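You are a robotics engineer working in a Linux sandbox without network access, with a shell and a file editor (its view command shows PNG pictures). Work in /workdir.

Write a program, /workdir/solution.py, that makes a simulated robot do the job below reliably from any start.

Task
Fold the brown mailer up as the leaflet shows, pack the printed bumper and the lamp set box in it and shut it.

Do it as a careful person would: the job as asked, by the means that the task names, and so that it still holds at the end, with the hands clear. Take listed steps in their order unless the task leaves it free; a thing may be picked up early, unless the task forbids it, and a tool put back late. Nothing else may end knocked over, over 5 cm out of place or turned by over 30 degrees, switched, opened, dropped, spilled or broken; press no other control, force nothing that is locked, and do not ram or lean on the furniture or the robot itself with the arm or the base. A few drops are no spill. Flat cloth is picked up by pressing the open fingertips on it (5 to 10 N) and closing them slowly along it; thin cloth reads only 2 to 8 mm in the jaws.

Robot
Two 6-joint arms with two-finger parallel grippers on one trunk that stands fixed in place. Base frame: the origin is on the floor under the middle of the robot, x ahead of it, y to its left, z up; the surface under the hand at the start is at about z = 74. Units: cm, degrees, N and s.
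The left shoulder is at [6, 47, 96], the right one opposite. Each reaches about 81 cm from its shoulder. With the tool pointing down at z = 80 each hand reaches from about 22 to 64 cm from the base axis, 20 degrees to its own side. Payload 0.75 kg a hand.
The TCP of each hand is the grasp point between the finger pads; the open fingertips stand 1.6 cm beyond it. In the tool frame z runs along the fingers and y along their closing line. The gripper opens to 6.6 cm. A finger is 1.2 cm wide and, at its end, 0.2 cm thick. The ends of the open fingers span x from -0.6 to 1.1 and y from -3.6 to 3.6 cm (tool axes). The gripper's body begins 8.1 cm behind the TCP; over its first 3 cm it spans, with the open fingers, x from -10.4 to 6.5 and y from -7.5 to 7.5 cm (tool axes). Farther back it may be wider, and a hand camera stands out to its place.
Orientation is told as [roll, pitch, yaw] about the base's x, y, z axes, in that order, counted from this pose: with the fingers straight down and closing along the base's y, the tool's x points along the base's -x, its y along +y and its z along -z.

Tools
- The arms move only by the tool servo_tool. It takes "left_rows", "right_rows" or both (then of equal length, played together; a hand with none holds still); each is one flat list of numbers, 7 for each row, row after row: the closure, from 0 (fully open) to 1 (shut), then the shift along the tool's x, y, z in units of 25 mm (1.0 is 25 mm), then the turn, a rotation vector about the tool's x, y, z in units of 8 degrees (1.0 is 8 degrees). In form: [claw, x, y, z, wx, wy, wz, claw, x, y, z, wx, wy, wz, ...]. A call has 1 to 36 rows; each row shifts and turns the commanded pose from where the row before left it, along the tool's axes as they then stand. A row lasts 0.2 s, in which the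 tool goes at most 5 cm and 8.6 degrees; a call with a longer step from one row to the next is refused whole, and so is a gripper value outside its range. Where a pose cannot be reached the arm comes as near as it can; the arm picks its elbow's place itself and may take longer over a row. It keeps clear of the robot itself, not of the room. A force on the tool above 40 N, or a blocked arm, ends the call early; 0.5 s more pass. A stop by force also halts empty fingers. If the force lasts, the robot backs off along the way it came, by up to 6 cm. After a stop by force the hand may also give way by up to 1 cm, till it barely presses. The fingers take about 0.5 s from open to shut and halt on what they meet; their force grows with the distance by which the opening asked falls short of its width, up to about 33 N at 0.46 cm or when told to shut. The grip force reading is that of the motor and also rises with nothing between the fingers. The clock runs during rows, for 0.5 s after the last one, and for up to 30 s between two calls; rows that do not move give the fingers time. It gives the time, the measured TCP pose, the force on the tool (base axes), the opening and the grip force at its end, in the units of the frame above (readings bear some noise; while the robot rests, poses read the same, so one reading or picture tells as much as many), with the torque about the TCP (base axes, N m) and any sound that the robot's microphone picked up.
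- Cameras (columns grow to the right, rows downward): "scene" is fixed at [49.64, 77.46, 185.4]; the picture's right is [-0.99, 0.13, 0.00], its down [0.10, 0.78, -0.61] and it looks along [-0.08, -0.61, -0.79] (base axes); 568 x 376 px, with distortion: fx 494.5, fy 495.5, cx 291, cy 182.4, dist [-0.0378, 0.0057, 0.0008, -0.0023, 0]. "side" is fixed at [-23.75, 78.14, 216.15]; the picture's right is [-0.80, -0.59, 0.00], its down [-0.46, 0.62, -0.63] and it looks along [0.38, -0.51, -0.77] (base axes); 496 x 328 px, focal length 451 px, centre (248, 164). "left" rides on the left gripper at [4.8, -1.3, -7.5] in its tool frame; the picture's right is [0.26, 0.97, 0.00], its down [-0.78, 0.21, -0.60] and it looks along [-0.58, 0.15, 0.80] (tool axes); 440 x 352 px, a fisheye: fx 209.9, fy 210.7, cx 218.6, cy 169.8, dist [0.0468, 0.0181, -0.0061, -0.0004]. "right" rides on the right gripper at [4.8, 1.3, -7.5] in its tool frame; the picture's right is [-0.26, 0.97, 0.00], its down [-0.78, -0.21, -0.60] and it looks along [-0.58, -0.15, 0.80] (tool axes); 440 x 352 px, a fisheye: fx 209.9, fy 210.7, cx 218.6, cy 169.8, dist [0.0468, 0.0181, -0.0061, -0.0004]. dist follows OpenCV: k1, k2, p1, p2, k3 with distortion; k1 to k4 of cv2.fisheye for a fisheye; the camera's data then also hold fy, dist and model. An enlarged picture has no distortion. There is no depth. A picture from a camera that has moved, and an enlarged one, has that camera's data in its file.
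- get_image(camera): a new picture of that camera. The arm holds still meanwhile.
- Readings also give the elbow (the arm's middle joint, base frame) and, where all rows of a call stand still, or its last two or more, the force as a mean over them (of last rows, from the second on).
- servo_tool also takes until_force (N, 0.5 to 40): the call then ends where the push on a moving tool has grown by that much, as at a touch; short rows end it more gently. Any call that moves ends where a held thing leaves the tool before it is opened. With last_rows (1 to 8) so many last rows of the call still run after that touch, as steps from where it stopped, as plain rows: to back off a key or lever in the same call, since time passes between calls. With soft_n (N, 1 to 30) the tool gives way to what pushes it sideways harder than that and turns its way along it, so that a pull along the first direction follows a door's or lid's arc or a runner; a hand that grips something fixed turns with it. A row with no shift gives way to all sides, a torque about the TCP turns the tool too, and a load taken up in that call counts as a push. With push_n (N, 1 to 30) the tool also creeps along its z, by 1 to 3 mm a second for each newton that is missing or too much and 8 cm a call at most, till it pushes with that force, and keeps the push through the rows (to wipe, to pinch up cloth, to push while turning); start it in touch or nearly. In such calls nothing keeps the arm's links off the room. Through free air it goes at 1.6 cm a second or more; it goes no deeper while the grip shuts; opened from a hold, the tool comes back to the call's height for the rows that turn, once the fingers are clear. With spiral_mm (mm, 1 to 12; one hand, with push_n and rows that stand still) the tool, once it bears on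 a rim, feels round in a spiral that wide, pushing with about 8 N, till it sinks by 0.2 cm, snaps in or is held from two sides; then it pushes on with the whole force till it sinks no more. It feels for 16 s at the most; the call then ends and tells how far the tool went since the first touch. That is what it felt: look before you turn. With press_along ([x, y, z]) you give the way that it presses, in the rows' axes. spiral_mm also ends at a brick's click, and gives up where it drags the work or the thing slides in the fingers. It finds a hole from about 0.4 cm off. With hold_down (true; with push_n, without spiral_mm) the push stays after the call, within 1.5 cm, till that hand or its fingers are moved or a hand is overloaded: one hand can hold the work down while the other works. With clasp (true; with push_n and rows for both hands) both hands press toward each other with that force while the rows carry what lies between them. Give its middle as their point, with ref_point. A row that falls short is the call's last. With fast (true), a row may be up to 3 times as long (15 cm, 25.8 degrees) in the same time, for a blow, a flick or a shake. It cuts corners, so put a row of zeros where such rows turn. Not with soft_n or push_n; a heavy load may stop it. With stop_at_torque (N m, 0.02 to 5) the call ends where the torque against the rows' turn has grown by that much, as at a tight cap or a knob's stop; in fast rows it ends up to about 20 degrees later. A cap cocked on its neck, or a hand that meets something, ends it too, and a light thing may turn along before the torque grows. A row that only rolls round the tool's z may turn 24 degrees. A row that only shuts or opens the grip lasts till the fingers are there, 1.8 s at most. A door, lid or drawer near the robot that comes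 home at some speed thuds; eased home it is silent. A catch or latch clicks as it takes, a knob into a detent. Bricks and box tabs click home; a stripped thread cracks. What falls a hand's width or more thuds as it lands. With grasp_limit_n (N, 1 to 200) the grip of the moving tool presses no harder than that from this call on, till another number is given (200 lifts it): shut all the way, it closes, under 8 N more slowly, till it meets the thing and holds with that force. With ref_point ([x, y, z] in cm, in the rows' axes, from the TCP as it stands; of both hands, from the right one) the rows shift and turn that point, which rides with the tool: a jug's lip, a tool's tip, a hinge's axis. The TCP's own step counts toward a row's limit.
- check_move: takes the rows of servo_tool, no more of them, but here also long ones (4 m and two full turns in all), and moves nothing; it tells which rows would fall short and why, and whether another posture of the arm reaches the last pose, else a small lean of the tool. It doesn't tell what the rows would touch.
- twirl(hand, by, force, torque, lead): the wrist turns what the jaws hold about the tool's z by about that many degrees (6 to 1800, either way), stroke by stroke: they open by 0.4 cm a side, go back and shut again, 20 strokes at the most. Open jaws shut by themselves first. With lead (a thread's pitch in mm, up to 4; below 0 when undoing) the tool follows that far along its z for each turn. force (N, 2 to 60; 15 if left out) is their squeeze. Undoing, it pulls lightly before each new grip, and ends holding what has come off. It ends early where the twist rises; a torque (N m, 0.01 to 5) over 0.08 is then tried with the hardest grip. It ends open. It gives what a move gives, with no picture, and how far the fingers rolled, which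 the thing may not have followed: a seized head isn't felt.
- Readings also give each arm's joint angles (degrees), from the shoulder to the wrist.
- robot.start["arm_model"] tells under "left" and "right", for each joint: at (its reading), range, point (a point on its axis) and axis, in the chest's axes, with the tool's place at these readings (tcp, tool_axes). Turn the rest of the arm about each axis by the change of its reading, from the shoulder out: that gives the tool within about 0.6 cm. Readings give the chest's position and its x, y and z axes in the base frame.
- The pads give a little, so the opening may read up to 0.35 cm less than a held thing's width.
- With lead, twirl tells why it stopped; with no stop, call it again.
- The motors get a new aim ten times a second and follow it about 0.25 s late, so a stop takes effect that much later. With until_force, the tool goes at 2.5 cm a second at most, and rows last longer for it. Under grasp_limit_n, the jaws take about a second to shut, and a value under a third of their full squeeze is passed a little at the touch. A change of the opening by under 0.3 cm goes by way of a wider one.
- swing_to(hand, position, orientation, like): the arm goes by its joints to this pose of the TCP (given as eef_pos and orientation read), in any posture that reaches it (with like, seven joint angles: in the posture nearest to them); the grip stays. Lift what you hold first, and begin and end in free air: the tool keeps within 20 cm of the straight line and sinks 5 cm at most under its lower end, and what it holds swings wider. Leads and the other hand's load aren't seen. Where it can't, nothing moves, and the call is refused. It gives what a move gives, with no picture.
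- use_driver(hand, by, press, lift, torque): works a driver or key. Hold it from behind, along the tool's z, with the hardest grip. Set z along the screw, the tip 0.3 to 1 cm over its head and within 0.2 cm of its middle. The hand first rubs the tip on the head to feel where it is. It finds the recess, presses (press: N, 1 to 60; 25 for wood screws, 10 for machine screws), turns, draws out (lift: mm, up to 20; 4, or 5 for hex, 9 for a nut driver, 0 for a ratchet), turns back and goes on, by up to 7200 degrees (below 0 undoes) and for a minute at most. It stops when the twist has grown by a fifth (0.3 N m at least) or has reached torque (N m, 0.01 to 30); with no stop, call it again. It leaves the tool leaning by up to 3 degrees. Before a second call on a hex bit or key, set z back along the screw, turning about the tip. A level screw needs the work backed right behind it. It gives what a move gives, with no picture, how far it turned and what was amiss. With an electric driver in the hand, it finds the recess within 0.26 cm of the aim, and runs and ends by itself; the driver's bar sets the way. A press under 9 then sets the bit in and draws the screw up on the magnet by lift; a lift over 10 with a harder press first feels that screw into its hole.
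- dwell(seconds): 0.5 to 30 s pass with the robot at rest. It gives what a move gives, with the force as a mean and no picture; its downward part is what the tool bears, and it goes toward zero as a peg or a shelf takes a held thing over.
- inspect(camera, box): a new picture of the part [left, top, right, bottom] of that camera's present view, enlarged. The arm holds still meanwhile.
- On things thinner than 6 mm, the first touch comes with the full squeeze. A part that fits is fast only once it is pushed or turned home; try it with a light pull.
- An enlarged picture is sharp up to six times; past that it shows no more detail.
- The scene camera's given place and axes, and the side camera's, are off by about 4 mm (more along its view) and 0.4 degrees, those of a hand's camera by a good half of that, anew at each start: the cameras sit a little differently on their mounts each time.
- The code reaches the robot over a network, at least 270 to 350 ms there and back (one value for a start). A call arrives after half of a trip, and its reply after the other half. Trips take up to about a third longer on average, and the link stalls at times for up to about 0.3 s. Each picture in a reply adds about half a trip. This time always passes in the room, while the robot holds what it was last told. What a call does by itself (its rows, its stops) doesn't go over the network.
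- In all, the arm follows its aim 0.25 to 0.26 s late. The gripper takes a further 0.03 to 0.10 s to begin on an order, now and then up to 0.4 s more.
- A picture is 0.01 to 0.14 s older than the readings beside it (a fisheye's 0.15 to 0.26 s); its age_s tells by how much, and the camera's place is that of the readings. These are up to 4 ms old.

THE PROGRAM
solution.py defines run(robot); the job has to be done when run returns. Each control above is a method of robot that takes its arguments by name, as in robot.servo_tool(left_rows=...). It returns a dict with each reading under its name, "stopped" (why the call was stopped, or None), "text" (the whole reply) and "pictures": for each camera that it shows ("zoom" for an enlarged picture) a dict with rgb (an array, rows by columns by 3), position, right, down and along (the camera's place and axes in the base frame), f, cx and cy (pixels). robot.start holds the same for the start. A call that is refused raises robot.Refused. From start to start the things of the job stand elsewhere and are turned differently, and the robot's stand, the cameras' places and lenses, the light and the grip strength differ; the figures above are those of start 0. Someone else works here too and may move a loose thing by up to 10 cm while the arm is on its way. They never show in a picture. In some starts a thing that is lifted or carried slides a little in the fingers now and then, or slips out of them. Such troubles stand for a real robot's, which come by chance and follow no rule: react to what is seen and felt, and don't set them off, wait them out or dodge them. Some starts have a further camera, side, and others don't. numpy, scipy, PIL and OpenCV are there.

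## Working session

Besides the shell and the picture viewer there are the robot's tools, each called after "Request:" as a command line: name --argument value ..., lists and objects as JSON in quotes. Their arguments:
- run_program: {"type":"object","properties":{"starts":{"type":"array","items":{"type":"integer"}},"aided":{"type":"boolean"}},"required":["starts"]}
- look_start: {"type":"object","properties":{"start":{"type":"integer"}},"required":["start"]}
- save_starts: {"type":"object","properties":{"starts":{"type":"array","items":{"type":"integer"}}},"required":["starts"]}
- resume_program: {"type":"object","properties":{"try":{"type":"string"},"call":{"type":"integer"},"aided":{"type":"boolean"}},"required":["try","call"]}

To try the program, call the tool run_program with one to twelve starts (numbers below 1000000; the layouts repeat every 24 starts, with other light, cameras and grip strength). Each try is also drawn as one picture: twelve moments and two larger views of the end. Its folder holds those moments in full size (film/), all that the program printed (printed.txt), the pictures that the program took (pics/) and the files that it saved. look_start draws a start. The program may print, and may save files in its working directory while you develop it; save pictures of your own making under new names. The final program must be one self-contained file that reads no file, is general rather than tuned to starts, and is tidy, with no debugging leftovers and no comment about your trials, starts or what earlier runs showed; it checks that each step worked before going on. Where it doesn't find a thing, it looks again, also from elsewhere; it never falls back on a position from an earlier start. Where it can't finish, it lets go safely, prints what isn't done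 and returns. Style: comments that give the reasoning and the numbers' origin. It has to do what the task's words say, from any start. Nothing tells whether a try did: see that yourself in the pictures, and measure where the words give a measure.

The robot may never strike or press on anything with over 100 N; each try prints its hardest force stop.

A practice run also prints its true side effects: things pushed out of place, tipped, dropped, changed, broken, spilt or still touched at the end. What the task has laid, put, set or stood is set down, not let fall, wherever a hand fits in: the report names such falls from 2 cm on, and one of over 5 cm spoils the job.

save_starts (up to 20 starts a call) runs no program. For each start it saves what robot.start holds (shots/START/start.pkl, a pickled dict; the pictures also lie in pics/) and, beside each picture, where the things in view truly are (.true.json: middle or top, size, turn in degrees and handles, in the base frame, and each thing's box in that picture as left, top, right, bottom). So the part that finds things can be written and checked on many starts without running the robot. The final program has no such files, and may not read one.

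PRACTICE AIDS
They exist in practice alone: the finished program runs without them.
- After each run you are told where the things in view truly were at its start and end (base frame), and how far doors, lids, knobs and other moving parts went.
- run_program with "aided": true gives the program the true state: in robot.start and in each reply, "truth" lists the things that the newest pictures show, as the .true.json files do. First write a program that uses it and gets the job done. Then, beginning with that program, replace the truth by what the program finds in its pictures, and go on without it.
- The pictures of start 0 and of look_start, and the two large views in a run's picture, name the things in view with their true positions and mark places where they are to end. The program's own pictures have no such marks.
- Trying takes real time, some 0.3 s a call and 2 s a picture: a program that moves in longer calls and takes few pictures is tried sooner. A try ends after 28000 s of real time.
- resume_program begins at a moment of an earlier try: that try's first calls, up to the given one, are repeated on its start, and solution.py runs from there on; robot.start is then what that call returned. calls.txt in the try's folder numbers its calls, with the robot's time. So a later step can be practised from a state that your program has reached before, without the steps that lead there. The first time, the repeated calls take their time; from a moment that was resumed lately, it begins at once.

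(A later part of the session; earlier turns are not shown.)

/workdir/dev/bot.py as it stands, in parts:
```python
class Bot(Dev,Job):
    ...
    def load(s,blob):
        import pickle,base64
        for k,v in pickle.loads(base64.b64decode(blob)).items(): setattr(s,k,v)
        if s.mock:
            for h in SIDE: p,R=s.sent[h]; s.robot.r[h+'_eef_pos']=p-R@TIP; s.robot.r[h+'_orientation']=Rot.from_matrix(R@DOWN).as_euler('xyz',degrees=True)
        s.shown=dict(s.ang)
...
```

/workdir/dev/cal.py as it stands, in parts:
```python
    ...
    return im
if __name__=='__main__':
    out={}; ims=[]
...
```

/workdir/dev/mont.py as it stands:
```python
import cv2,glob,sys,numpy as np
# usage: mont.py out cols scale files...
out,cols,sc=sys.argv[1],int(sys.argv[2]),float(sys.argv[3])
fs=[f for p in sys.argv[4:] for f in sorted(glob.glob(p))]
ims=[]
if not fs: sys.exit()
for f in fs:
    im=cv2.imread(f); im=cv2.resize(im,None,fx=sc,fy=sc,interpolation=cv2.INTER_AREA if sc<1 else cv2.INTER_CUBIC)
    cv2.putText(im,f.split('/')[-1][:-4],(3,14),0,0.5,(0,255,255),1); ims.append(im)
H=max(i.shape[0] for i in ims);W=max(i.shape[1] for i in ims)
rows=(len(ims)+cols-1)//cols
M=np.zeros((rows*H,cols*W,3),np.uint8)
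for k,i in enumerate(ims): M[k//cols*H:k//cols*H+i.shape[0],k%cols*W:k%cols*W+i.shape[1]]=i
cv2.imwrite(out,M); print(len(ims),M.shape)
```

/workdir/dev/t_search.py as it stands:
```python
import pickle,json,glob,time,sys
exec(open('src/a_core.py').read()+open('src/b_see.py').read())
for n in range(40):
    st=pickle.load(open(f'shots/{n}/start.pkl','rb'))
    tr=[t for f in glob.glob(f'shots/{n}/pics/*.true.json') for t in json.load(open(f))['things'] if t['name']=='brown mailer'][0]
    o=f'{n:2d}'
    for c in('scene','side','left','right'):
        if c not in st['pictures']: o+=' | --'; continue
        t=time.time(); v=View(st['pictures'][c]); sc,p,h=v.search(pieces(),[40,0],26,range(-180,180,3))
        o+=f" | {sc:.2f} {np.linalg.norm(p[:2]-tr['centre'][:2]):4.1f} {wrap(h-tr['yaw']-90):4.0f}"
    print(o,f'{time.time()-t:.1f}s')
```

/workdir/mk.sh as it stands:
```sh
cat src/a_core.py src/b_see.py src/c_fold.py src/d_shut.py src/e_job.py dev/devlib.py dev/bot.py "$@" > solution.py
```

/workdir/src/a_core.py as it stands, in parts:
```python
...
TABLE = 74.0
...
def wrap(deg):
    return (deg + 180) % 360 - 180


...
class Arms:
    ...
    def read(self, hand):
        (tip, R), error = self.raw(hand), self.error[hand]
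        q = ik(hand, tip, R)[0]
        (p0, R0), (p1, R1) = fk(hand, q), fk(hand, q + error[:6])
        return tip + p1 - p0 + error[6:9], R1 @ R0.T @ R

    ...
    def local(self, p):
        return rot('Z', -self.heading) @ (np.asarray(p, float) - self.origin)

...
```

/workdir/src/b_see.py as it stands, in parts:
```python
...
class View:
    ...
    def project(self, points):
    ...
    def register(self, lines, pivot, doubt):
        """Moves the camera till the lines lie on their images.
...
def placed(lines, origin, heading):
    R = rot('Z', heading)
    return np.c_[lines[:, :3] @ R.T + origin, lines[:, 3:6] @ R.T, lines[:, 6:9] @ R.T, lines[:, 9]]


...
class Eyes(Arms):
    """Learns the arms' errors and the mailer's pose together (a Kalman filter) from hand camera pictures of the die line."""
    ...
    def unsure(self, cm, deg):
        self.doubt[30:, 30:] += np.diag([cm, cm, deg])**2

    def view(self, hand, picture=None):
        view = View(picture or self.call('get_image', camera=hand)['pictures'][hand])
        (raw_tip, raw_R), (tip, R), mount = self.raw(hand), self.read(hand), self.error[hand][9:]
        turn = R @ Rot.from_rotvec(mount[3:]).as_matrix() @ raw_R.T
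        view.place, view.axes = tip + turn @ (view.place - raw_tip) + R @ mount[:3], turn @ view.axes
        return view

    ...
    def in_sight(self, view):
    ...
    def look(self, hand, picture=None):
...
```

View /tmp/m.png

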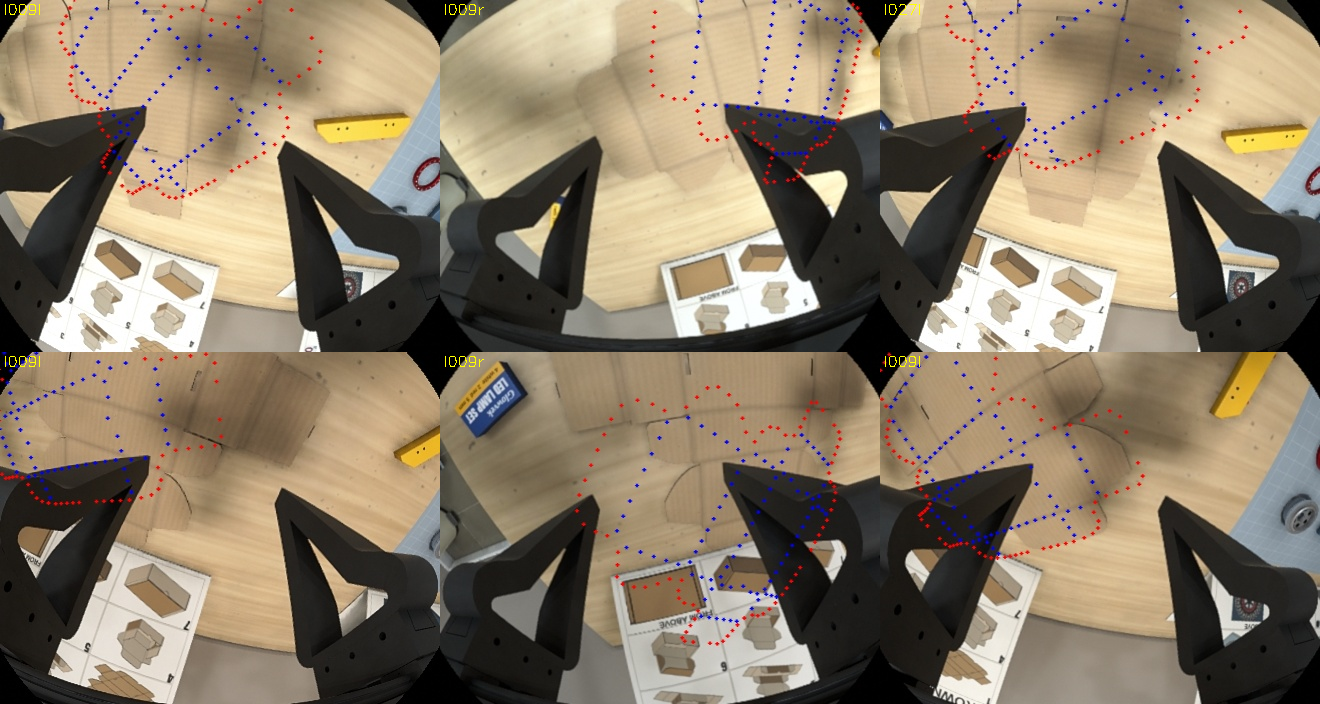

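```bash
cd /workdir; python3 dev/t_search.py
```

```text
 0 | 0.72  1.6   -1 | 0.56  0.7    2 | 0.50  1.4    2 | 0.45  1.2   -1 0.4s
 1 | 0.52  0.2    2 | 0.51  0.8    2 | 0.45  0.4   -1 | 0.33  1.1   -1 0.4s
 2 | 0.71  1.5   -2 | 0.32  0.9    1 | 0.50  2.9    4 | 0.34  2.1    4 0.5s
 3 | 0.81  2.2    1 | 0.39  0.5    1 | 0.40  4.1    1 | 0.49  2.4   -2 0.5s
 4 | 0.49  1.0   -1 | 0.84  0.6   -1 | 0.59  1.6   -1 | 0.24 21.6  -76 0.4s
 5 | 0.58  1.7   -1 | 0.75  0.3   -1 | 0.48  1.5   -1 | 0.38  0.3   -1 0.4s
 6 | 0.39  1.4    0 | 0.51  0.1    0 | 0.48  1.8    0 | 0.40  1.5    0 0.4s
 7 | 0.77  1.4   -1 | 0.79  0.6   -1 | 0.61  2.3   -1 | 0.61  3.2   -1 0.5s
 8 | 0.65  0.4    1 | 0.60  1.3    1 | 0.27 29.6   10 | 0.38  0.5   -2 0.4s
 9 | 0.69  1.4   -1 | 0.43  1.2   -1 | 0.52  1.6   -1 | 0.31  2.1    2 0.5s
10 | 0.58  0.9    0 | 0.55  0.4    0 | 0.16 10.9  -75 | 0.48  2.2    3 0.6s
11 | 0.49  0.9    1 | 0.42  0.2    1 | 0.25 13.6  -98 | 0.45  1.5   -2 0.5s
12 | 0.70  0.8    0 | 0.70  1.0    0 | 0.43  0.8   -3 | 0.40  1.7    0 0.4s
13 | 0.63  1.1   -1 | 0.54  0.6   -1 | 0.43  0.6    5 | 0.46  1.8    5 0.4s
14 | 0.41  0.5    1 | 0.68  0.4    1 | 0.29  0.6    1 | 0.27  0.8   -2 0.4s
15 | 0.35  0.9 -178 | 0.39  0.7   -1 | 0.21 16.6   38 | 0.31  1.7    2 0.5s
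16 | 0.35  0.7   -1 | 0.27 23.2  -52 | 0.43  2.4    2 | 0.38  3.0   -1 0.4s
17 | 0.42  2.9    0 | 0.58  0.5    0 | 0.26  1.5    0 | 0.29  2.9    3 0.5s
18 | 0.43  0.7    0 | 0.56  0.8    0 | 0.36  1.3    0 | 0.34  1.5    0 0.4s
19 | 0.56  1.4    2 | 0.72  0.6   -1 | 0.43  2.0    2 | 0.38  1.5   -1 0.4s
20 | 0.67  0.8   -1 | 0.75  0.1   -1 | 0.36  2.6    5 | 0.31  0.8   -1 0.4s
21 | 0.48  1.4    0 | 0.76  0.9    0 | 0.34  2.3   -3 | 0.57  3.1    3 0.4s
22 | 0.69  0.6    1 | 0.39  0.7    1 | 0.40  2.6    1 | 0.51  2.0   -2 0.4s
23 | 0.40  0.5   -1 | 0.42  0.3   -1 | 0.26 33.1  134 | 0.35  2.0    2 0.4s
24 | 0.70  0.8   -1 | 0.76  0.6    2 | 0.46  0.7    5 | 0.53  1.8   -1 0.4s
25 | 0.65  0.7   -1 | 0.45  0.2    2 | 0.51  0.4   -1 | 0.27  1.1  179 0.5s
26 | 0.67  0.4   -2 | 0.58  0.4   -2 | 0.45  3.1    4 | 0.46  1.6    4 0.5s
27 | 0.66  0.5   -2 | 0.59  0.6   -2 | 0.31  3.7   -2 | 0.46  2.0   -2 0.4s
28 | 0.71  1.6   -1 | 0.47  1.0   -1 | 0.35  1.3    2 | 0.37  0.9   -4 0.4s
29 | 0.73  1.4   -1 | 0.67  0.6   -1 | 0.16 36.3  -94 | 0.46  0.3   -1 0.4s
30 | 0.59  1.4    0 | 0.75  0.6    0 | 0.21 20.2   24 | 0.33  1.9    0 0.4s
31 | 0.69  1.0    2 | 0.75  0.6   -1 | 0.53  2.1   -1 | 0.54  2.4   -1 0.4s
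32 | 0.66  1.7    1 | 0.65  0.4    1 | 0.25  1.7    4 | 0.38  0.9   -2 0.5s
33 | 0.61  0.8   -1 | 0.68  0.5   -1 | 0.34  1.2   -1 | 0.42  1.8    2 0.4s
34 | 0.57  0.7    0 | 0.41  0.6    0 | 0.43  1.1    0 | 0.48  1.8    3 0.4s
35 | 0.45  1.5    1 | 0.51  0.5    1 | 0.26 12.6  -83 | 0.40  0.9   -2 0.4s
36 | 0.71  0.4    0 | 0.68  0.9    0 | 0.42  0.8   -3 | 0.42  2.2    0 0.4s
37 | 0.65  2.3   -1 | 0.53  1.9    2 | 0.26 17.3 -103 | 0.46  2.1    5 0.4s
38 | 0.51  1.6   -2 | 0.60  0.8    1 | 0.32  0.9    1 | 0.45  0.8   -2 0.4s
39 | 0.42  0.9   -1 | 0.60  0.4   -1 | 0.23 13.7   35 | 0.37  1.4  179 0.4s
```

```bash
cd /workdir; for s in 5 1; do echo == $s; sed -n '/MARK raise_walls/,$p' runs/066_start$s/log.txt | grep -vE "TEXT|seek|touch" | sed -E 's/!!.*//' | cut -c1-150 | head -75; done; grep -B3 -A3 "REFRESH FAILED" runs/066_start9/log.txt | cut -c1-130
```

```text
== 5
MARK raise_walls 118
   clock 226.4
121 grab |r -5.1,-4.6,3.1 e0.1,-0.1,-0.1 F-4,-6,4 w0.18 |box 0.2,0.1 1 B83 F89
122 carry |r -5.3,-4.5,3.1 e-0.1,-0.0,-0.2 F9,11,-8 w0.18 |box 0.0,0.2 1
123 pressed |r -5.2,-4.5,3.0 e0.6,1.0,-0.3 F-4,-6,19 w0.18 |box 0.1,0.1 0 B81
126 look l ok q0.61 n47 m-0.1,-0.3,-0.0 r0.3,-0.1,0.4 |box 0.2,-0.2 0.4
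129 sweep |l -6.0,11.4,3.6 e-0.1,0.1,-0.2 F-9,7,8 w4.45 |box 0.2,-0.1 0 Lfe31
130 sweep |l -4.4,8.6,3.6 e0.1,0.1,-0.2 F-10,8,8 w4.72 |box 0.2,-0.1 0 Lfe85
131 sweep |l -3.5,7.7,3.3 e1.2,1.5,-0.3 F6,20,7 w1.47 |box 0.9,-0.7 -2 Lfe94
132 clamp |l -4.1,7.1,3.2 e0.9,0.9,-0.4 F7,3,0 w0.00 |box 0.9,-0.6 0 Lfe157
133 missed |l -5.7,15.6,3.9 e0.1,0.1,0.3 F9,-4,-12 w2.47 |box 0.3,0.0 2 B80 F87 Lfe86
135 look l BAD q0.44 n47 m0.3,-0.0,0.0 r-0.1,-0.2,1.6 |box 0.3,0.0 2.4
135 look l BAD q0.32 n26 m-0.2,-2.5,-0.0 r0.5,0.3,0.2 |box -8.6,10.0 11.4
135 REFRESH FAILED
138 sweep |l -5.7,11.4,3.6 e0.0,0.1,-0.2 F-9,6,8 w4.82 |box 0.3,0.0 2
139 sweep |l -4.3,8.5,3.6 e0.1,0.0,-0.3 F-9,6,7 w4.88 |box 0.4,0.0 2 Lfe88
140 sweep |l -3.4,7.8,3.1 e1.3,1.5,-0.6 F9,20,4 w1.42 |box 1.1,-0.6 -2 Lfe95
141 clamp |l -3.6,7.6,3.0 e1.4,1.4,-0.6 F12,13,-4 w0.01 |box 1.4,-0.9 -3 Lfe135
142 missed |l -5.7,15.3,3.6 e0.1,-0.2,0.0 F9,-5,-13 w2.57 |box 1.0,-0.5 0 Lfe86
144 look l BAD q0.42 n46 m-0.7,0.5,0.1 r0.0,-0.3,2.2 |box 1.0,-0.5 0.4
144 look l BAD q0.40 n25 m-0.8,-1.8,0.1 r-0.5,-0.4,0.3 |box -8.4,9.9 9.4
144 REFRESH FAILED
147 sweep |l -5.4,11.4,3.7 e0.1,0.1,-0.1 F-10,4,6 w5.20 |box 1.1,-0.4 0
148 sweep |l -4.2,8.6,3.8 e0.0,0.1,-0.1 F-9,7,7 w5.11 |box 1.1,-0.4 0
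149 sweep |l -4.4,6.5,3.5 e0.3,0.3,-0.1 F4,-0,1 w1.48 |box 1.1,-0.4 0 Lfe153
150 clamp |l -4.4,6.5,3.5 e0.6,0.3,-0.1 F14,-4,-9 w0.44 |box 1.1,-0.4 0 Lfe172
152 free |l -3.6,16.1,7.5 e0.1,0.1,0.3 F11,-5,-11 w3.00 |box 0.9,-0.3 0 Lfe101
154 look l ok q0.54 n44 m-0.8,0.3,0.1 r-0.0,-0.2,2.2 |box 1.0,0.0 2.5
157 sweep |l 6.1,11.2,3.7 e0.2,-0.0,-0.1 F16,-3,-10 w4.43 |box 1.0,0.0 2 B89 Lbe39
158 sweep |l 4.6,8.6,3.7 e0.2,0.1,-0.1 F15,-4,-11 w4.67 |box 1.0,0.0 2 Lbe90
159 sweep |l 5.1,6.7,3.4 e0.3,0.5,-0.2 F-11,11,8 w1.48 |box 1.1,0.1 1 B94 Lbe145 
160 clamp |l 5.4,6.6,3.4 e0.4,0.4,-0.2 F-9,9,8 w0.41 |box 1.1,0.1 2 Lbe172 
162 free |l 3.6,15.9,7.1 e-0.1,-0.1,-0.0 F12,-4,-10 w3.04 |box 1.0,0.1 3 B86 Lbe100 
   STOP 163 stopped in row 1 (right hand): the force on the tool changed by as much as was asked; the commanded pose now lies on the row's line, as fa
163 relax |r -4.2,-4.6,2.9 e0.0,0.0,0.0 F2,3,2 w0.15 |box 0.9,0.2 2
164 ungrab |r -4.7,-4.9,9.6 e-0.1,-0.2,-0.2 F-1,-2,-10 w3.96 |box 0.9,0.2 2 F83
167 look l ok q0.54 n43 m0.0,-0.2,0.1 r0.1,-0.8,1.3 |box 1.5,0.1 3.5
170 grab |l -4.9,4.7,2.9 e0.3,0.2,-0.3 F-4,5,5 w0.25 |box 0.3,-0.3 -0 B83 F90 Lfe79
171 carry |l -5.0,4.7,3.0 e0.2,0.2,-0.3 F-9,11,6 w0.25 |box 0.4,-0.3 0
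172 pressed |l -5.2,4.5,2.9 e0.6,-0.3,-0.4 F-12,15,19 w0.25 |box 0.2,-0.3 2 Lfe78
175 look r ok q0.53 n26 m-0.8,0.9,-0.2 r-0.2,0.2,-1.3 |box -0.1,0.4 0.7
178 sweep |r -6.1,-11.3,3.5 e-0.2,-0.1,-0.2 F-11,-7,9 w4.42 |box 0.1,0.4 1 Lfe75 Rfe27
179 sweep |r -4.6,-8.6,3.6 e-0.2,-0.1,-0.2 F-11,-8,8 w4.71 |box 0.1,0.4 2 Rfe89
180 sweep |r -4.5,-6.5,3.5 e0.2,-0.3,-0.2 F4,-2,2 w1.39 |box 0.3,0.4 3 B82 Rfe156
181 clamp |r -4.6,-6.4,3.5 e0.4,-0.2,-0.1 F12,2,-2 w0.45 |box 0.3,0.4 2 Lfe72 Rfe172
183 free |r -3.8,-16.0,7.1 e-0.1,0.0,-0.1 F10,5,-12 w3.05 |box 0.2,0.3 2 Lfe71 Rfe100
185 look r ok q0.56 n24 m-0.7,0.3,-0.1 r-0.1,0.2,-2.4 |box 0.2,0.6 -0.2
188 sweep |r 6.0,-11.4,3.5 e0.1,-0.2,-0.3 F17,2,-12 w4.37 |box 0.2,0.5 -1 t1 B93 Rbe24
189 sweep |r 4.4,-8.7,3.6 e0.0,-0.2,-0.3 F14,2,-12 w4.64 |box 0.2,0.5 -1 B91 Lfe68 Rbe86
190 sweep |r 4.8,-6.7,3.5 e0.1,-0.4,-0.1 F-12,-9,8 w1.29 |box 0.3,0.5 -0 Rbe151 
191 clamp |r 5.1,-6.4,3.5 e0.1,-0.2,-0.1 F-18,-8,11 w0.45 |box 0.3,0.5 -0 B93 Lfe66 Rbe172 
193 free |r 3.6,-16.0,7.1 e-0.1,0.0,-0.0 F15,3,-12 w3.01 |box 0.3,0.5 -0 B86 Rbe100 
   STATE B86 F89 Lbe100 Lfe65 Rbe100 Rfe100 Rw1 (array([41.8, -0.9, 74.2]), 3.0, 0)
MARK fold_ears 193
   clock 403.1
195 nudge |r 1.2,-10.3,12.0 e0.1,-0.0,-0.0 F16,4,-9 w6.57 |box 0.3,0.5 -0 t1 B93 Rw2
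196 nudged |r 3.5,-10.4,11.8 e0.0,-0.1,-0.2 F-16,-4,5 w6.56 |box 0.3,0.5 -0 B86 Lfe64
   STATE B86 F89 Lbe100 Lfe64 Rbe100 Rfe100 Rw2 lid1 (array([41.8, -0.9, 74.2]), 3.0, 0)
200 look r ok q0.55 n22 m-0.1,0.1,-0.1 r-0.2,0.2,-0.1 |box 0.4,0.4 -0.4
206 lift |r -3.0,-14.2,4.7 e0.2,-0.2,-0.1 F-2,-4,-9 w6.61 |box 0.4,0.5 -0 Ri36 Ro7 Rt15
207 off |r -2.8,-17.3,0.6 e-0.0,0.1,0.1 F-14,-8,4 w6.56 |box 0.4,0.5 -0 Lfe61 Ri15 Ro-0 Rt2
208 under |r -2.7,-14.1,3.3 e0.1,-0.1,-0.2 F-6,-7,-3 w6.59 |box 0.5,0.5 -0 Ri37 Ro7 Rt13
   edge dy -0.36
209 pinch |r -2.8,-14.8,3.3 e0.0,0.4,-0.1 F17,13,-1 w0.17 |box 0.4,0.5 -1 Lfe59 Ri47 Ro13 Rt21
210 raise |r -2.7,-8.5,8.7 e0.1,-0.3,-0.3 F-15,-18,1 w0.17 |box 0.4,0.4 -1 t2 Lo3 Ri5 Ro85 Rt2
211 slide |r -0.9,-10.5,5.6 e0.0,-0.2,-0.2 F-12,-11,4 w3.39 |box 0.4,0.4 -1 F88 Lfe47 Lo1 Ri22 Ro55 Rt10
212 in |r -0.9,-8.6,5.9 e0.1,0.1,-0.2 F-13,-14,3 w2.99 |box 0.4,0.4 -1 Ro76
213 deep |r -0.8,-10.1,5.7 e0.1,0.0,-0.1 F14,13,-6 w0.25 |box 0.4,0.4 -1 B85 Ri5 Ro74 Rt1
214 crease |r -1.0,-10.9,5.4 e-0.1,0.2,0.1 F-12,-12,4 w0.25 |box 0.4,0.4 -1 t1 Lfe43 Ri8 Ro65 Rt18
215 crease |r -0.9,-11.8,4.9 e-0.0,0.3,0.1 F-13,-13,4 w0.25 |box 0.4,0.4 -1 Ro54 Rt38
216 crease |r -0.9,-12.6,4.1 e-0.0,0.3,0.0 F-13,-16,5 w0.25 |box 0.4,0.4 -1 Ro43 Rt60
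218 let go |r -0.9,-12.2,3.5 e0.0,0.1,-0.4 F14,16,-6 w3.04 |box 0.4,0.4 -1 Lfe41 Ri18 Ro41 Rt32
219 open |r -2.8,-20.5,12.2 e-0.0,0.2,-0.0 F11,7,-6 w3.37 |box 0.4,0.4 -1
220 upright |r -1.1,-10.3,6.6 e0.2,-0.1,-0.0 F-11,-9,2 w3.20 |box 0.4,0.4 -1 Ri22 Ro79 Rt42
221 wipe |r -1.2,-9.1,6.6 e0.2,-0.1,0.1 F-12,-12,3 w2.80 |box 0.4,0.4 -1 Lfe39 Ro87
== 1
MARK raise_walls 127
   clock 236.2
130 grab |r -5.1,-4.4,2.9 e0.1,0.1,-0.3 F-6,-7,3 w0.17 |box 0.3,-0.1 1 B82 F90
131 carry |r -5.3,-4.3,2.9 e-0.1,0.2,-0.4 F-2,0,1 w0.17 |box 0.1,0.0 1
132 pressed |r -5.2,-4.5,2.8 e0.4,0.7,-0.5 F-11,-14,17 w0.21 |box 0.1,-0.3 0
135 look l ok q0.64 n42 m0.1,-0.1,-0.0 r0.2,0.2,-0.1 |box 0.3,-0.3 -0.1
138 sweep |l -5.9,11.4,3.6 e-0.1,0.1,-0.2 F-8,5,8 w4.44 |box 0.3,-0.2 -0 Lfe31 Lo0
139 sweep |l -4.3,8.6,3.6 e0.2,0.1,-0.2 F-9,7,8 w4.71 |box 0.3,-0.2 -0 Lfe90
140 sweep |l -4.4,6.6,3.4 e0.3,0.3,-0.3 F5,1,3 w1.27 |box 0.5,-0.4 -1 Lfe159
141 clamp |l -4.5,6.5,3.4 e0.5,0.3,-0.2 F9,-3,0 w0.49 |box 0.5,-0.3 -1 B81 Lfe172
143 free |l -3.9,16.1,6.9 e-0.2,0.1,-0.2 F9,-4,-12 w3.04 |box 0.5,-0.3 -1 Lfe100
145 look l ok q0.55 n40 m-0.7,-0.2,-0.1 r-0.0,0.1,1.2 |box 0.2,-0.4 1.1
148 sweep |l 6.0,11.4,3.3 e0.1,0.2,-0.5 F13,-3,-12 w4.40 |box 0.3,-0.3 1 B86 Lbe35
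149 sweep |l 4.6,8.7,3.3 e0.1,0.2,-0.5 F14,-3,-12 w4.74 |box 0.3,-0.3 1 Lbe87
150 sweep |l 5.7,7.3,3.3 e1.0,1.1,-0.4 F-11,15,7 w1.54 |box 1.0,-0.9 -4 B93 Lbe102 
151 clamp |l 6.2,7.4,3.3 e1.2,1.2,-0.3 F-11,14,9 w0.03 |box 0.9,-0.9 -4
152 missed |l 5.7,15.4,3.3 e-0.1,-0.1,-0.3 F11,-4,-13 w2.53 |box 0.9,-0.9 -4 B85 Lbe56
154 look l ok q0.56 n41 m-2.2,0.4,-0.1 r0.1,0.4,4.6 |box 0.3,-0.5 0.6
157 sweep |l 5.6,11.3,3.4 e-0.1,0.1,-0.4 F16,-3,-12 w4.78 |box 0.3,-0.4 1
158 sweep |l 4.3,8.7,3.4 e-0.0,0.2,-0.4 F16,-3,-12 w4.94 |box 0.3,-0.4 1 Lbe86
159 sweep |l 5.8,7.5,3.4 e1.0,1.3,-0.3 F-13,15,8 w1.45 |box 0.8,-0.9 -3 B87 Lbe97
160 clamp |l 6.2,7.4,3.4 e1.3,1.2,-0.2 F-13,13,9 w0.00 |box 0.8,-1.0 -3 B91
161 missed |l 5.5,15.4,3.4 e-0.2,-0.1,-0.2 F14,-4,-12 w2.44 |box 0.8,-0.9 -3 B85 F91 Lbe57
163 look l ok q0.51 n42 m-2.2,0.5,-0.1 r-0.0,-0.5,8.3 |box 1.3,-0.4 4.1
166 sweep |l 5.4,11.3,3.5 e-0.1,0.1,-0.3 F18,-2,-12 w5.20 |box 1.2,-0.3 5
167 sweep |l 4.1,8.8,3.5 e-0.1,0.3,-0.4 F18,-2,-11 w5.12 |box 1.1,-0.3 5 Lbe88
168 sweep |l 5.0,6.8,3.6 e0.3,0.5,-0.1 F-14,7,7 w1.24 |box 1.1,-0.2 6 B90 Lbe156 
169 clamp |l 5.0,6.6,3.6 e0.1,0.4,-0.0 F-18,7,10 w0.50 |box 1.0,-0.2 6 B94 Lbe172 
171 free |l 3.4,16.1,6.9 e-0.2,0.1,-0.2 F16,-2,-10 w3.02 |box 0.9,-0.1 8 B84 Lbe100 
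   STOP 172 stopped in row 1 (right hand): the force on the tool changed by as much as was asked; the commanded pose now lies on the row's line, as fa
172 relax |r -3.9,-4.8,2.8 e0.0,0.0,0.0 F2,3,0 w0.20 |box 0.8,0.2 9 F90
173 ungrab |r -4.3,-5.2,9.7 e-0.1,-0.3,-0.0 F-0,-2,-9 w3.95 |box 0.8,0.2 10 F83
176 look l BAD q0.38 n43 m1.9,-1.1,0.1 r0.1,-1.3,-2.6 |box 0.8,0.2 10.1
176 look l ok q0.52 n29 m-0.6,1.3,0.1 r-0.2,-0.1,0.5 |box -5.7,14.0 -10.4
178  |l -5.6,4.6,8.8 e-0.1,0.1,-0.2 F-15,27,1 w4.48 |box -10.7,10.5 -17 t7 B71 
179 grab |l -4.9,4.6,3.0 e0.3,0.1,-0.2 F-14,25,4 w0.00 |box -9.8,10.2 -16 t30 B64 F87 Rbe-4 
180 carry |l -5.0,4.6,3.3 e0.2,0.1,-0.0 F11,-12,-7 w0.00 |box -3.9,-2.5 -12 B66 F74 Lfe60 
181 pressed |l -5.2,4.5,1.0 e0.7,-0.3,-2.3 F-2,2,6 w0.00 |box -4.6,-2.1 -12 F68 Lfe29
182  |r -4.3,-19.7,13.8 e-0.3,0.3,-0.2 F13,8,-1 w0.00 |box -4.4,-2.4 -12 B68 Lfe22
184 look r BAD q0.27 n26 m2.6,-3.0,-0.1 r-0.3,-0.2,5.0 |box -4.4,-2.4 -12.0
184 look r BAD q0.18 n27 m0.5,0.4,-0.0 r-0.1,0.0,-1.9 |box -7.2,-8.1 -15.0
184 REFRESH FAILED
187 sweep |r -5.9,-11.3,3.5 e-0.1,-0.1,-0.3 F-8,-4,7 w4.40 |box -4.3,-2.5 -12
188 sweep |r -4.5,-8.6,3.5 e-0.0,-0.1,-0.3 F-9,-6,8 w4.67 |box -4.3,-2.5 -12 B65 Rbe-13 
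189 sweep |r -4.5,-6.5,3.2 e0.2,-0.3,-0.4 F5,0,1 w1.39 |box -3.5,-2.3 -7 B81 Lfe26 Rbe-7 
190 clamp |r -4.8,-6.4,3.1 e0.1,-0.2,-0.5 F8,1,-6 w0.00 |box -3.5,-2.3 -7 B83 Rw2 
191 missed |r -5.7,-15.4,3.8 e0.1,0.1,0.2 F8,4,-12 w2.48 |box -3.5,-2.4 -7 B85 
193 look r BAD q0.30 n21 m3.4,2.6,-0.0 r-0.1,-0.1,4.1 |box -3.5,-2.4 -7.0
193 look r BAD q0.44 n19 m-2.5,-6.2,-0.1 r-0.2,-0.2,-14.3 |box 8.0,-14.2 -16.0
193 REFRESH FAILED
196 sweep |r -5.6,-11.5,3.7 e0.0,-0.2,-0.1 F-8,-5,7 w4.75 |box -3.5,-2.4 -7
197 sweep |r -4.0,-8.9,3.5 e0.3,-0.4,-0.3 F-8,-8,7 w4.88 |box -3.3,-2.4 -6 t1
198 sweep |r -4.5,-6.5,3.3 e0.2,-0.3,-0.3 F4,0,2 w1.37 |box -3.2,-2.3 -6 
199 clamp |r -4.8,-6.5,3.2 e0.1,-0.3,-0.4 F7,3,-4 w0.00 |box -3.2,-2.3 -6 
200 missed |r -5.8,-15.4,3.9 e-0.0,0.1,0.3 F7,4,-12 w2.49 |box -3.2,-2.4 -6 
202 look r ok q0.68 n20 m4.9,3.0,-0.2 r-0.3,-0.3,5.3 |box -0.3,0.5 -0.1
203  |r -8.5,-16.9,6.0 e0.2,0.1,0.0 F4,4,5 w0.00 |box -0.3,0.5 -0 
204  |r -8.6,-11.3,3.4 e0.1,0.1,-0.2 F-5,-5,8 w0.00 |box -0.3,0.5 -0 
205 sweep |r -5.5,-11.3,3.5 e-0.0,-0.0,-0.3 F-8,-5,7 w5.18 |box -0.2,0.5 1 F91 Lfe-6 Rfe40 
206 sweep |r -4.1,-8.6,3.5 e0.1,-0.1,-0.3 F-7,-7,7 w5.10 |box -0.1,0.5 1 F87 Lfe1 Rfe84
207 sweep |r -4.4,-6.7,3.2 e0.3,-0.4,-0.4 F-4,-8,7 w1.46 |box -0.1,0.6 1 F69 Lfe23 Rfe141
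208 clamp |r -4.9,-6.5,3.2 e0.1,-0.3,-0.4 F6,2,4 w0.03 |box -0.1,0.6 1 F66 Rfe132
209 missed |r -5.7,-15.5,3.8 e0.1,-0.0,0.2 F7,4,-12 w2.52 |box -0.6,0.4 -2 Rfe73 
UNFINISHED the right front ear is not folded in
   STATE B84 F66 Lbe100 Lfe24 Rbe-7 Rfe73 Rw1 (array([37.7, -2.8, 74.1]), -8.0, 0)
141 pressed |r -5.2,-4.5,2.7 e0.2,0.4,-0.6 F-9,-12,19 w0.17 |box -0.1,-0.1 0 F91
144 look l BAD q0.31 n44 m-0.1,-0.6,-0.1 r0.7,-1.0,5.7 |box 0.0,-0.0 0.0
144 look l BAD q0.29 n44 m0.4,-0.2,-0.1 r1.0,-1.0,5.7 |box -0.4,-0.4 0.0
144 REFRESH FAILED
147 sweep |l -6.1,11.3,3.6 e-0.2,-0.0,-0.2 F-10,6,9 w4.36 |box 0.0,0.1 0 Lfe36
148 sweep |l -4.5,8.6,3.5 e-0.1,0.1,-0.3 F-10,9,7 w4.66 |box 0.1,0.1 -1 Lfe103
149 sweep |l -4.7,6.5,3.4 e0.0,0.2,-0.2 F3,0,4 w1.50 |box 0.3,-0.0 -1 Lfe167
```

```bash
cd /workdir; python3 dev/mont.py /tmp/m.png 3 1.2 runs/066_start1/l135l.jpg runs/066_start1/l163l.jpg runs/066_start1/l176l.jpg runs/066_start9/l144l.jpg runs/066_start5/l175r.jpg runs/066_start5/l200r.jpg
```

```text
6 (844, 1584, 3)
```

View /tmp/m.png

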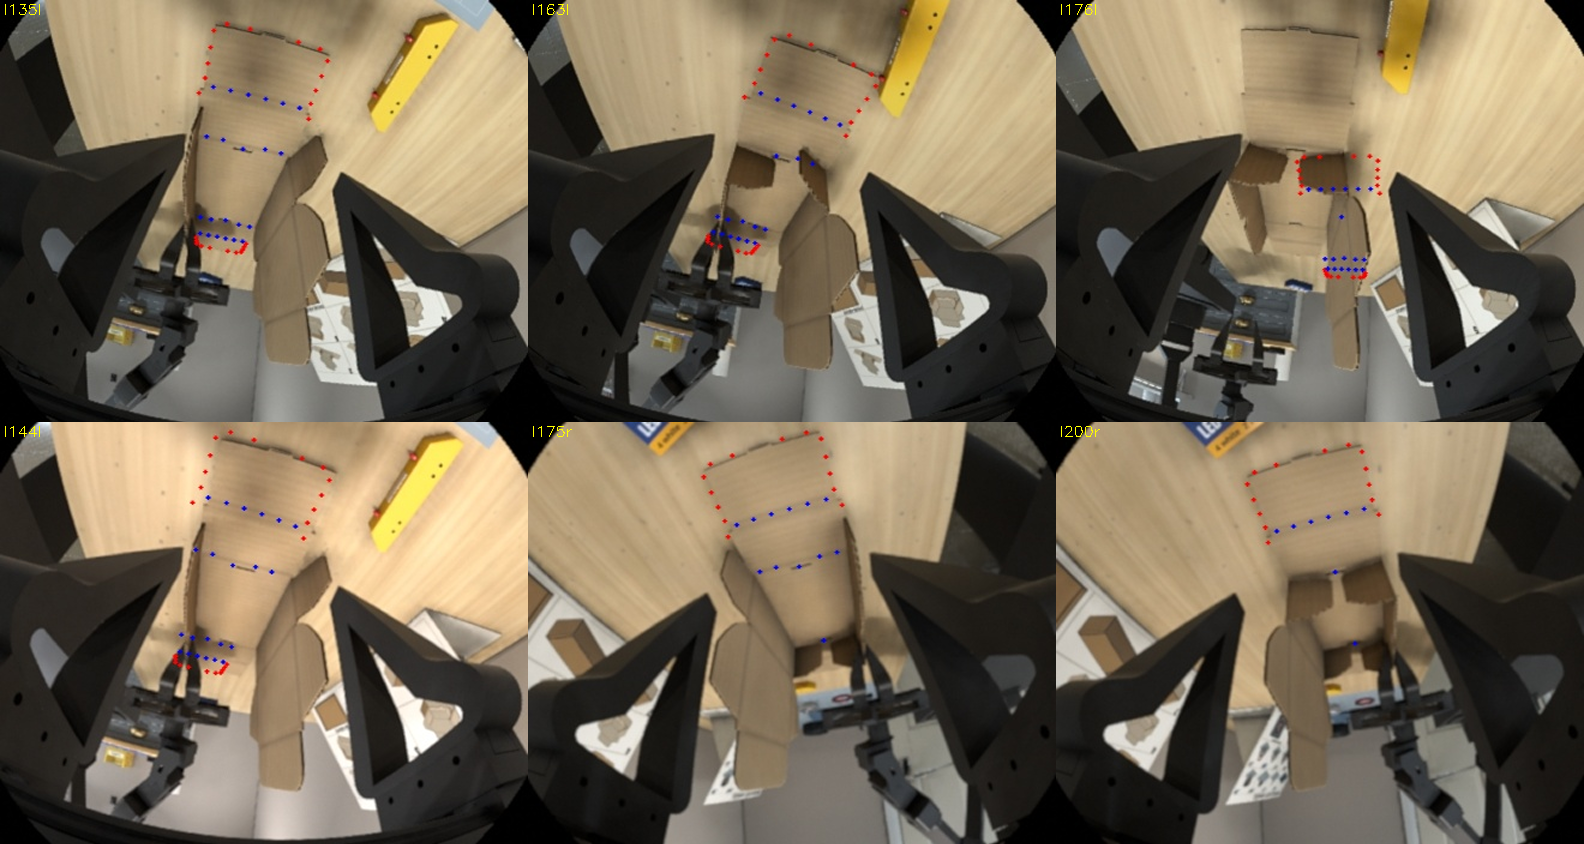

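```bash
cd /workdir; cat > /tmp/v.py <<'E'
import pickle,cv2,numpy as np
fs=['runs/066_start9/look144l.pkl','runs/066_start1/look163l.pkl','runs/066_start5/look200r.pkl']
rows=[]
for f in fs:
    p=pickle.load(open(f,'rb'))[1]['rgb'][0:260,110:330].astype(np.float32)
    L=np.log(cv2.GaussianBlur(p,(0,0),0.8)+2)
    a=(L[...,0]-L[...,1]); b=(L[...,1]-L[...,2]); 
    n=lambda x,s:np.repeat(np.clip(128+(x-np.median(x))*s,0,255)[...,None],3,2)
    rows.append(np.vstack([p[...,::-1],n(a-0.4*b,1500)]))
cv2.imwrite('/tmp/m.png',cv2.resize(np.hstack(rows),None,fx=2,fy=2,interpolation=cv2.INTER_CUBIC))
E
python3 /tmp/v.py
```

```text
[ WARN:0@0.069] global loadsave.cpp:1063 imwrite_ Unsupported depth image for selected encoder is fallbacked to CV_8U.
```

View /tmp/m.png

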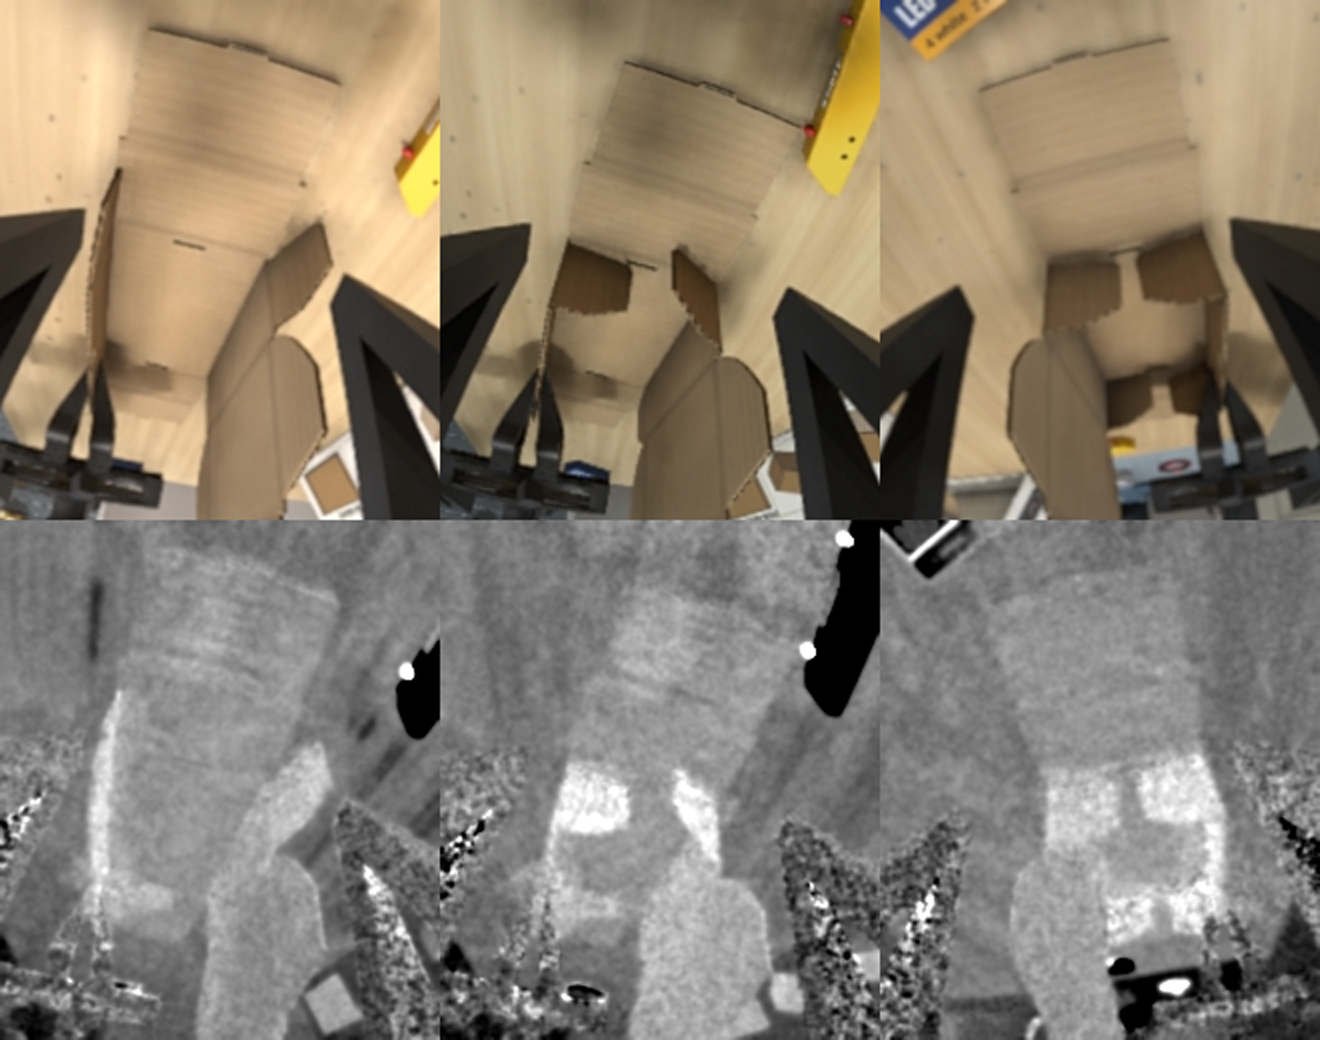

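```bash
cd /workdir
cat > dev/t_look.py <<'E'
import pickle,glob,sys,os
exec(open('src/a_core.py').read()+open('src/b_see.py').read()+open('src/c_fold.py').read())
class Rb: pass
def load(f):
    h,pic,reply,d,true=pickle.load(open(f,'rb'))
    r=Rb(); r.start=dict(reply,pictures={}); e=Eyes(r)
    for k,v in d.items(): setattr(e,k,v)
    return e,h,pic,true
def draw(e,v):
    im=v.cam['rgb'][:,:,::-1].copy(); L=placed(e.in_sight(v),e.origin,e.heading)
    for p,c in zip(v.project(L[:,:3]),L[:,9]): cv2.circle(im,(int(p[0]*4+.5),int(p[1]*4+.5)),5,(255,0,0) if c else (0,0,255),-1,cv2.LINE_AA,2)
    return im
if __name__=='__main__':
    mode=sys.argv[1]; sx,sa=float(sys.argv[2]),float(sys.argv[3]); rng=np.random.default_rng(1); E=[]
    for f in sorted(sum([glob.glob(g) for g in (sys.argv[4:] or ['runs/06[56]_*/look*[lr].pkl'])],[])):
        e,h,pic,true=load(f)
        m='tray' if e.tray else ['flat','one','two'][min(2,len(e.standing))]
        if m=='two' and ('flap',1) not in e.lying or m=='two' and ('flap',-1) not in e.lying: m='half'
        if m!=mode or true is None or true[2]>3 or np.linalg.norm(e.local(true[0])[:2])>3: continue
        e.origin=np.r_[true[0][:2]+rng.normal(0,sx,2),TABLE]; e.heading=true[1]+rng.normal(0,sa)
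        e.unsure(sx,sa)
        ok=e.look(h,pic); _,q,n,v=e.seen; er=np.r_[e.local(true[0])[:2],wrap(true[1]-e.heading)]
        bad=not ok or np.hypot(*er[:2])>0.9 or abs(er[2])>2.2
        E.append(np.r_[er,q,ok,bad])
        if bad: print(f[5:],ok,f'{q:.2f}',n,er.round(1)); cv2.imwrite('/tmp/b_'+f[5:-4].replace('/','_')+'.jpg',draw(e,e.view(h,pic)))
    E=np.array(E); g=E[:,4]>0
    print(len(E),'bad',E[:,5].sum(),'notok',(~g).sum(),'mean',E[g,:3].mean(0).round(2),'rms',np.sqrt((E[g,:3]**2).mean(0)).round(2),'q',np.percentile(E[:,3],[0,10,50,90]).round(2))
E
rm -f /tmp/b_*; for m in two half one; do python3 dev/t_look.py $m 0.5 2; done
```

```text
066_start1/look135l.pkl False 0.38 44 [ 0.3 -0.3 -0.7]
066_start1/look154l.pkl True 0.47 41 [ 1.4 -0.2  5.1]
066_start3/look156l.pkl False 0.38 44 [-0.3 -0.4 -0.6]
066_start3/look179l.pkl True 0.68 43 [-0.3 -0.9 -0.2]
066_start5/look126l.pkl True 0.54 47 [1.  0.  2.9]
066_start78/look145l.pkl True 0.55 45 [ 0.9 -0.2  2.5]
066_start9/look167l.pkl True 0.53 43 [ 1.1 -0.5  4.4]
46 bad 7.0 notok 2 mean [ 0.17 -0.13  0.26] rms [0.42 0.37 1.42] q [0.38 0.49 0.58 0.67]
10 bad 0.0 notok 0 mean [ 0.12 -0.43  0.15] rms [0.25 0.5  0.62] q [0.63 0.64 0.67 0.69]
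066_start3/look121l.pkl True 0.65 80 [-0.4 -0.8  1.2]
066_start3/look133l.pkl True 0.80 49 [-0.6 -0.7  0.7]
32 bad 2.0 notok 0 mean [-0.03 -0.17  0.25] rms [0.23 0.34 0.62] q [0.53 0.63 0.71 0.8 ]
```

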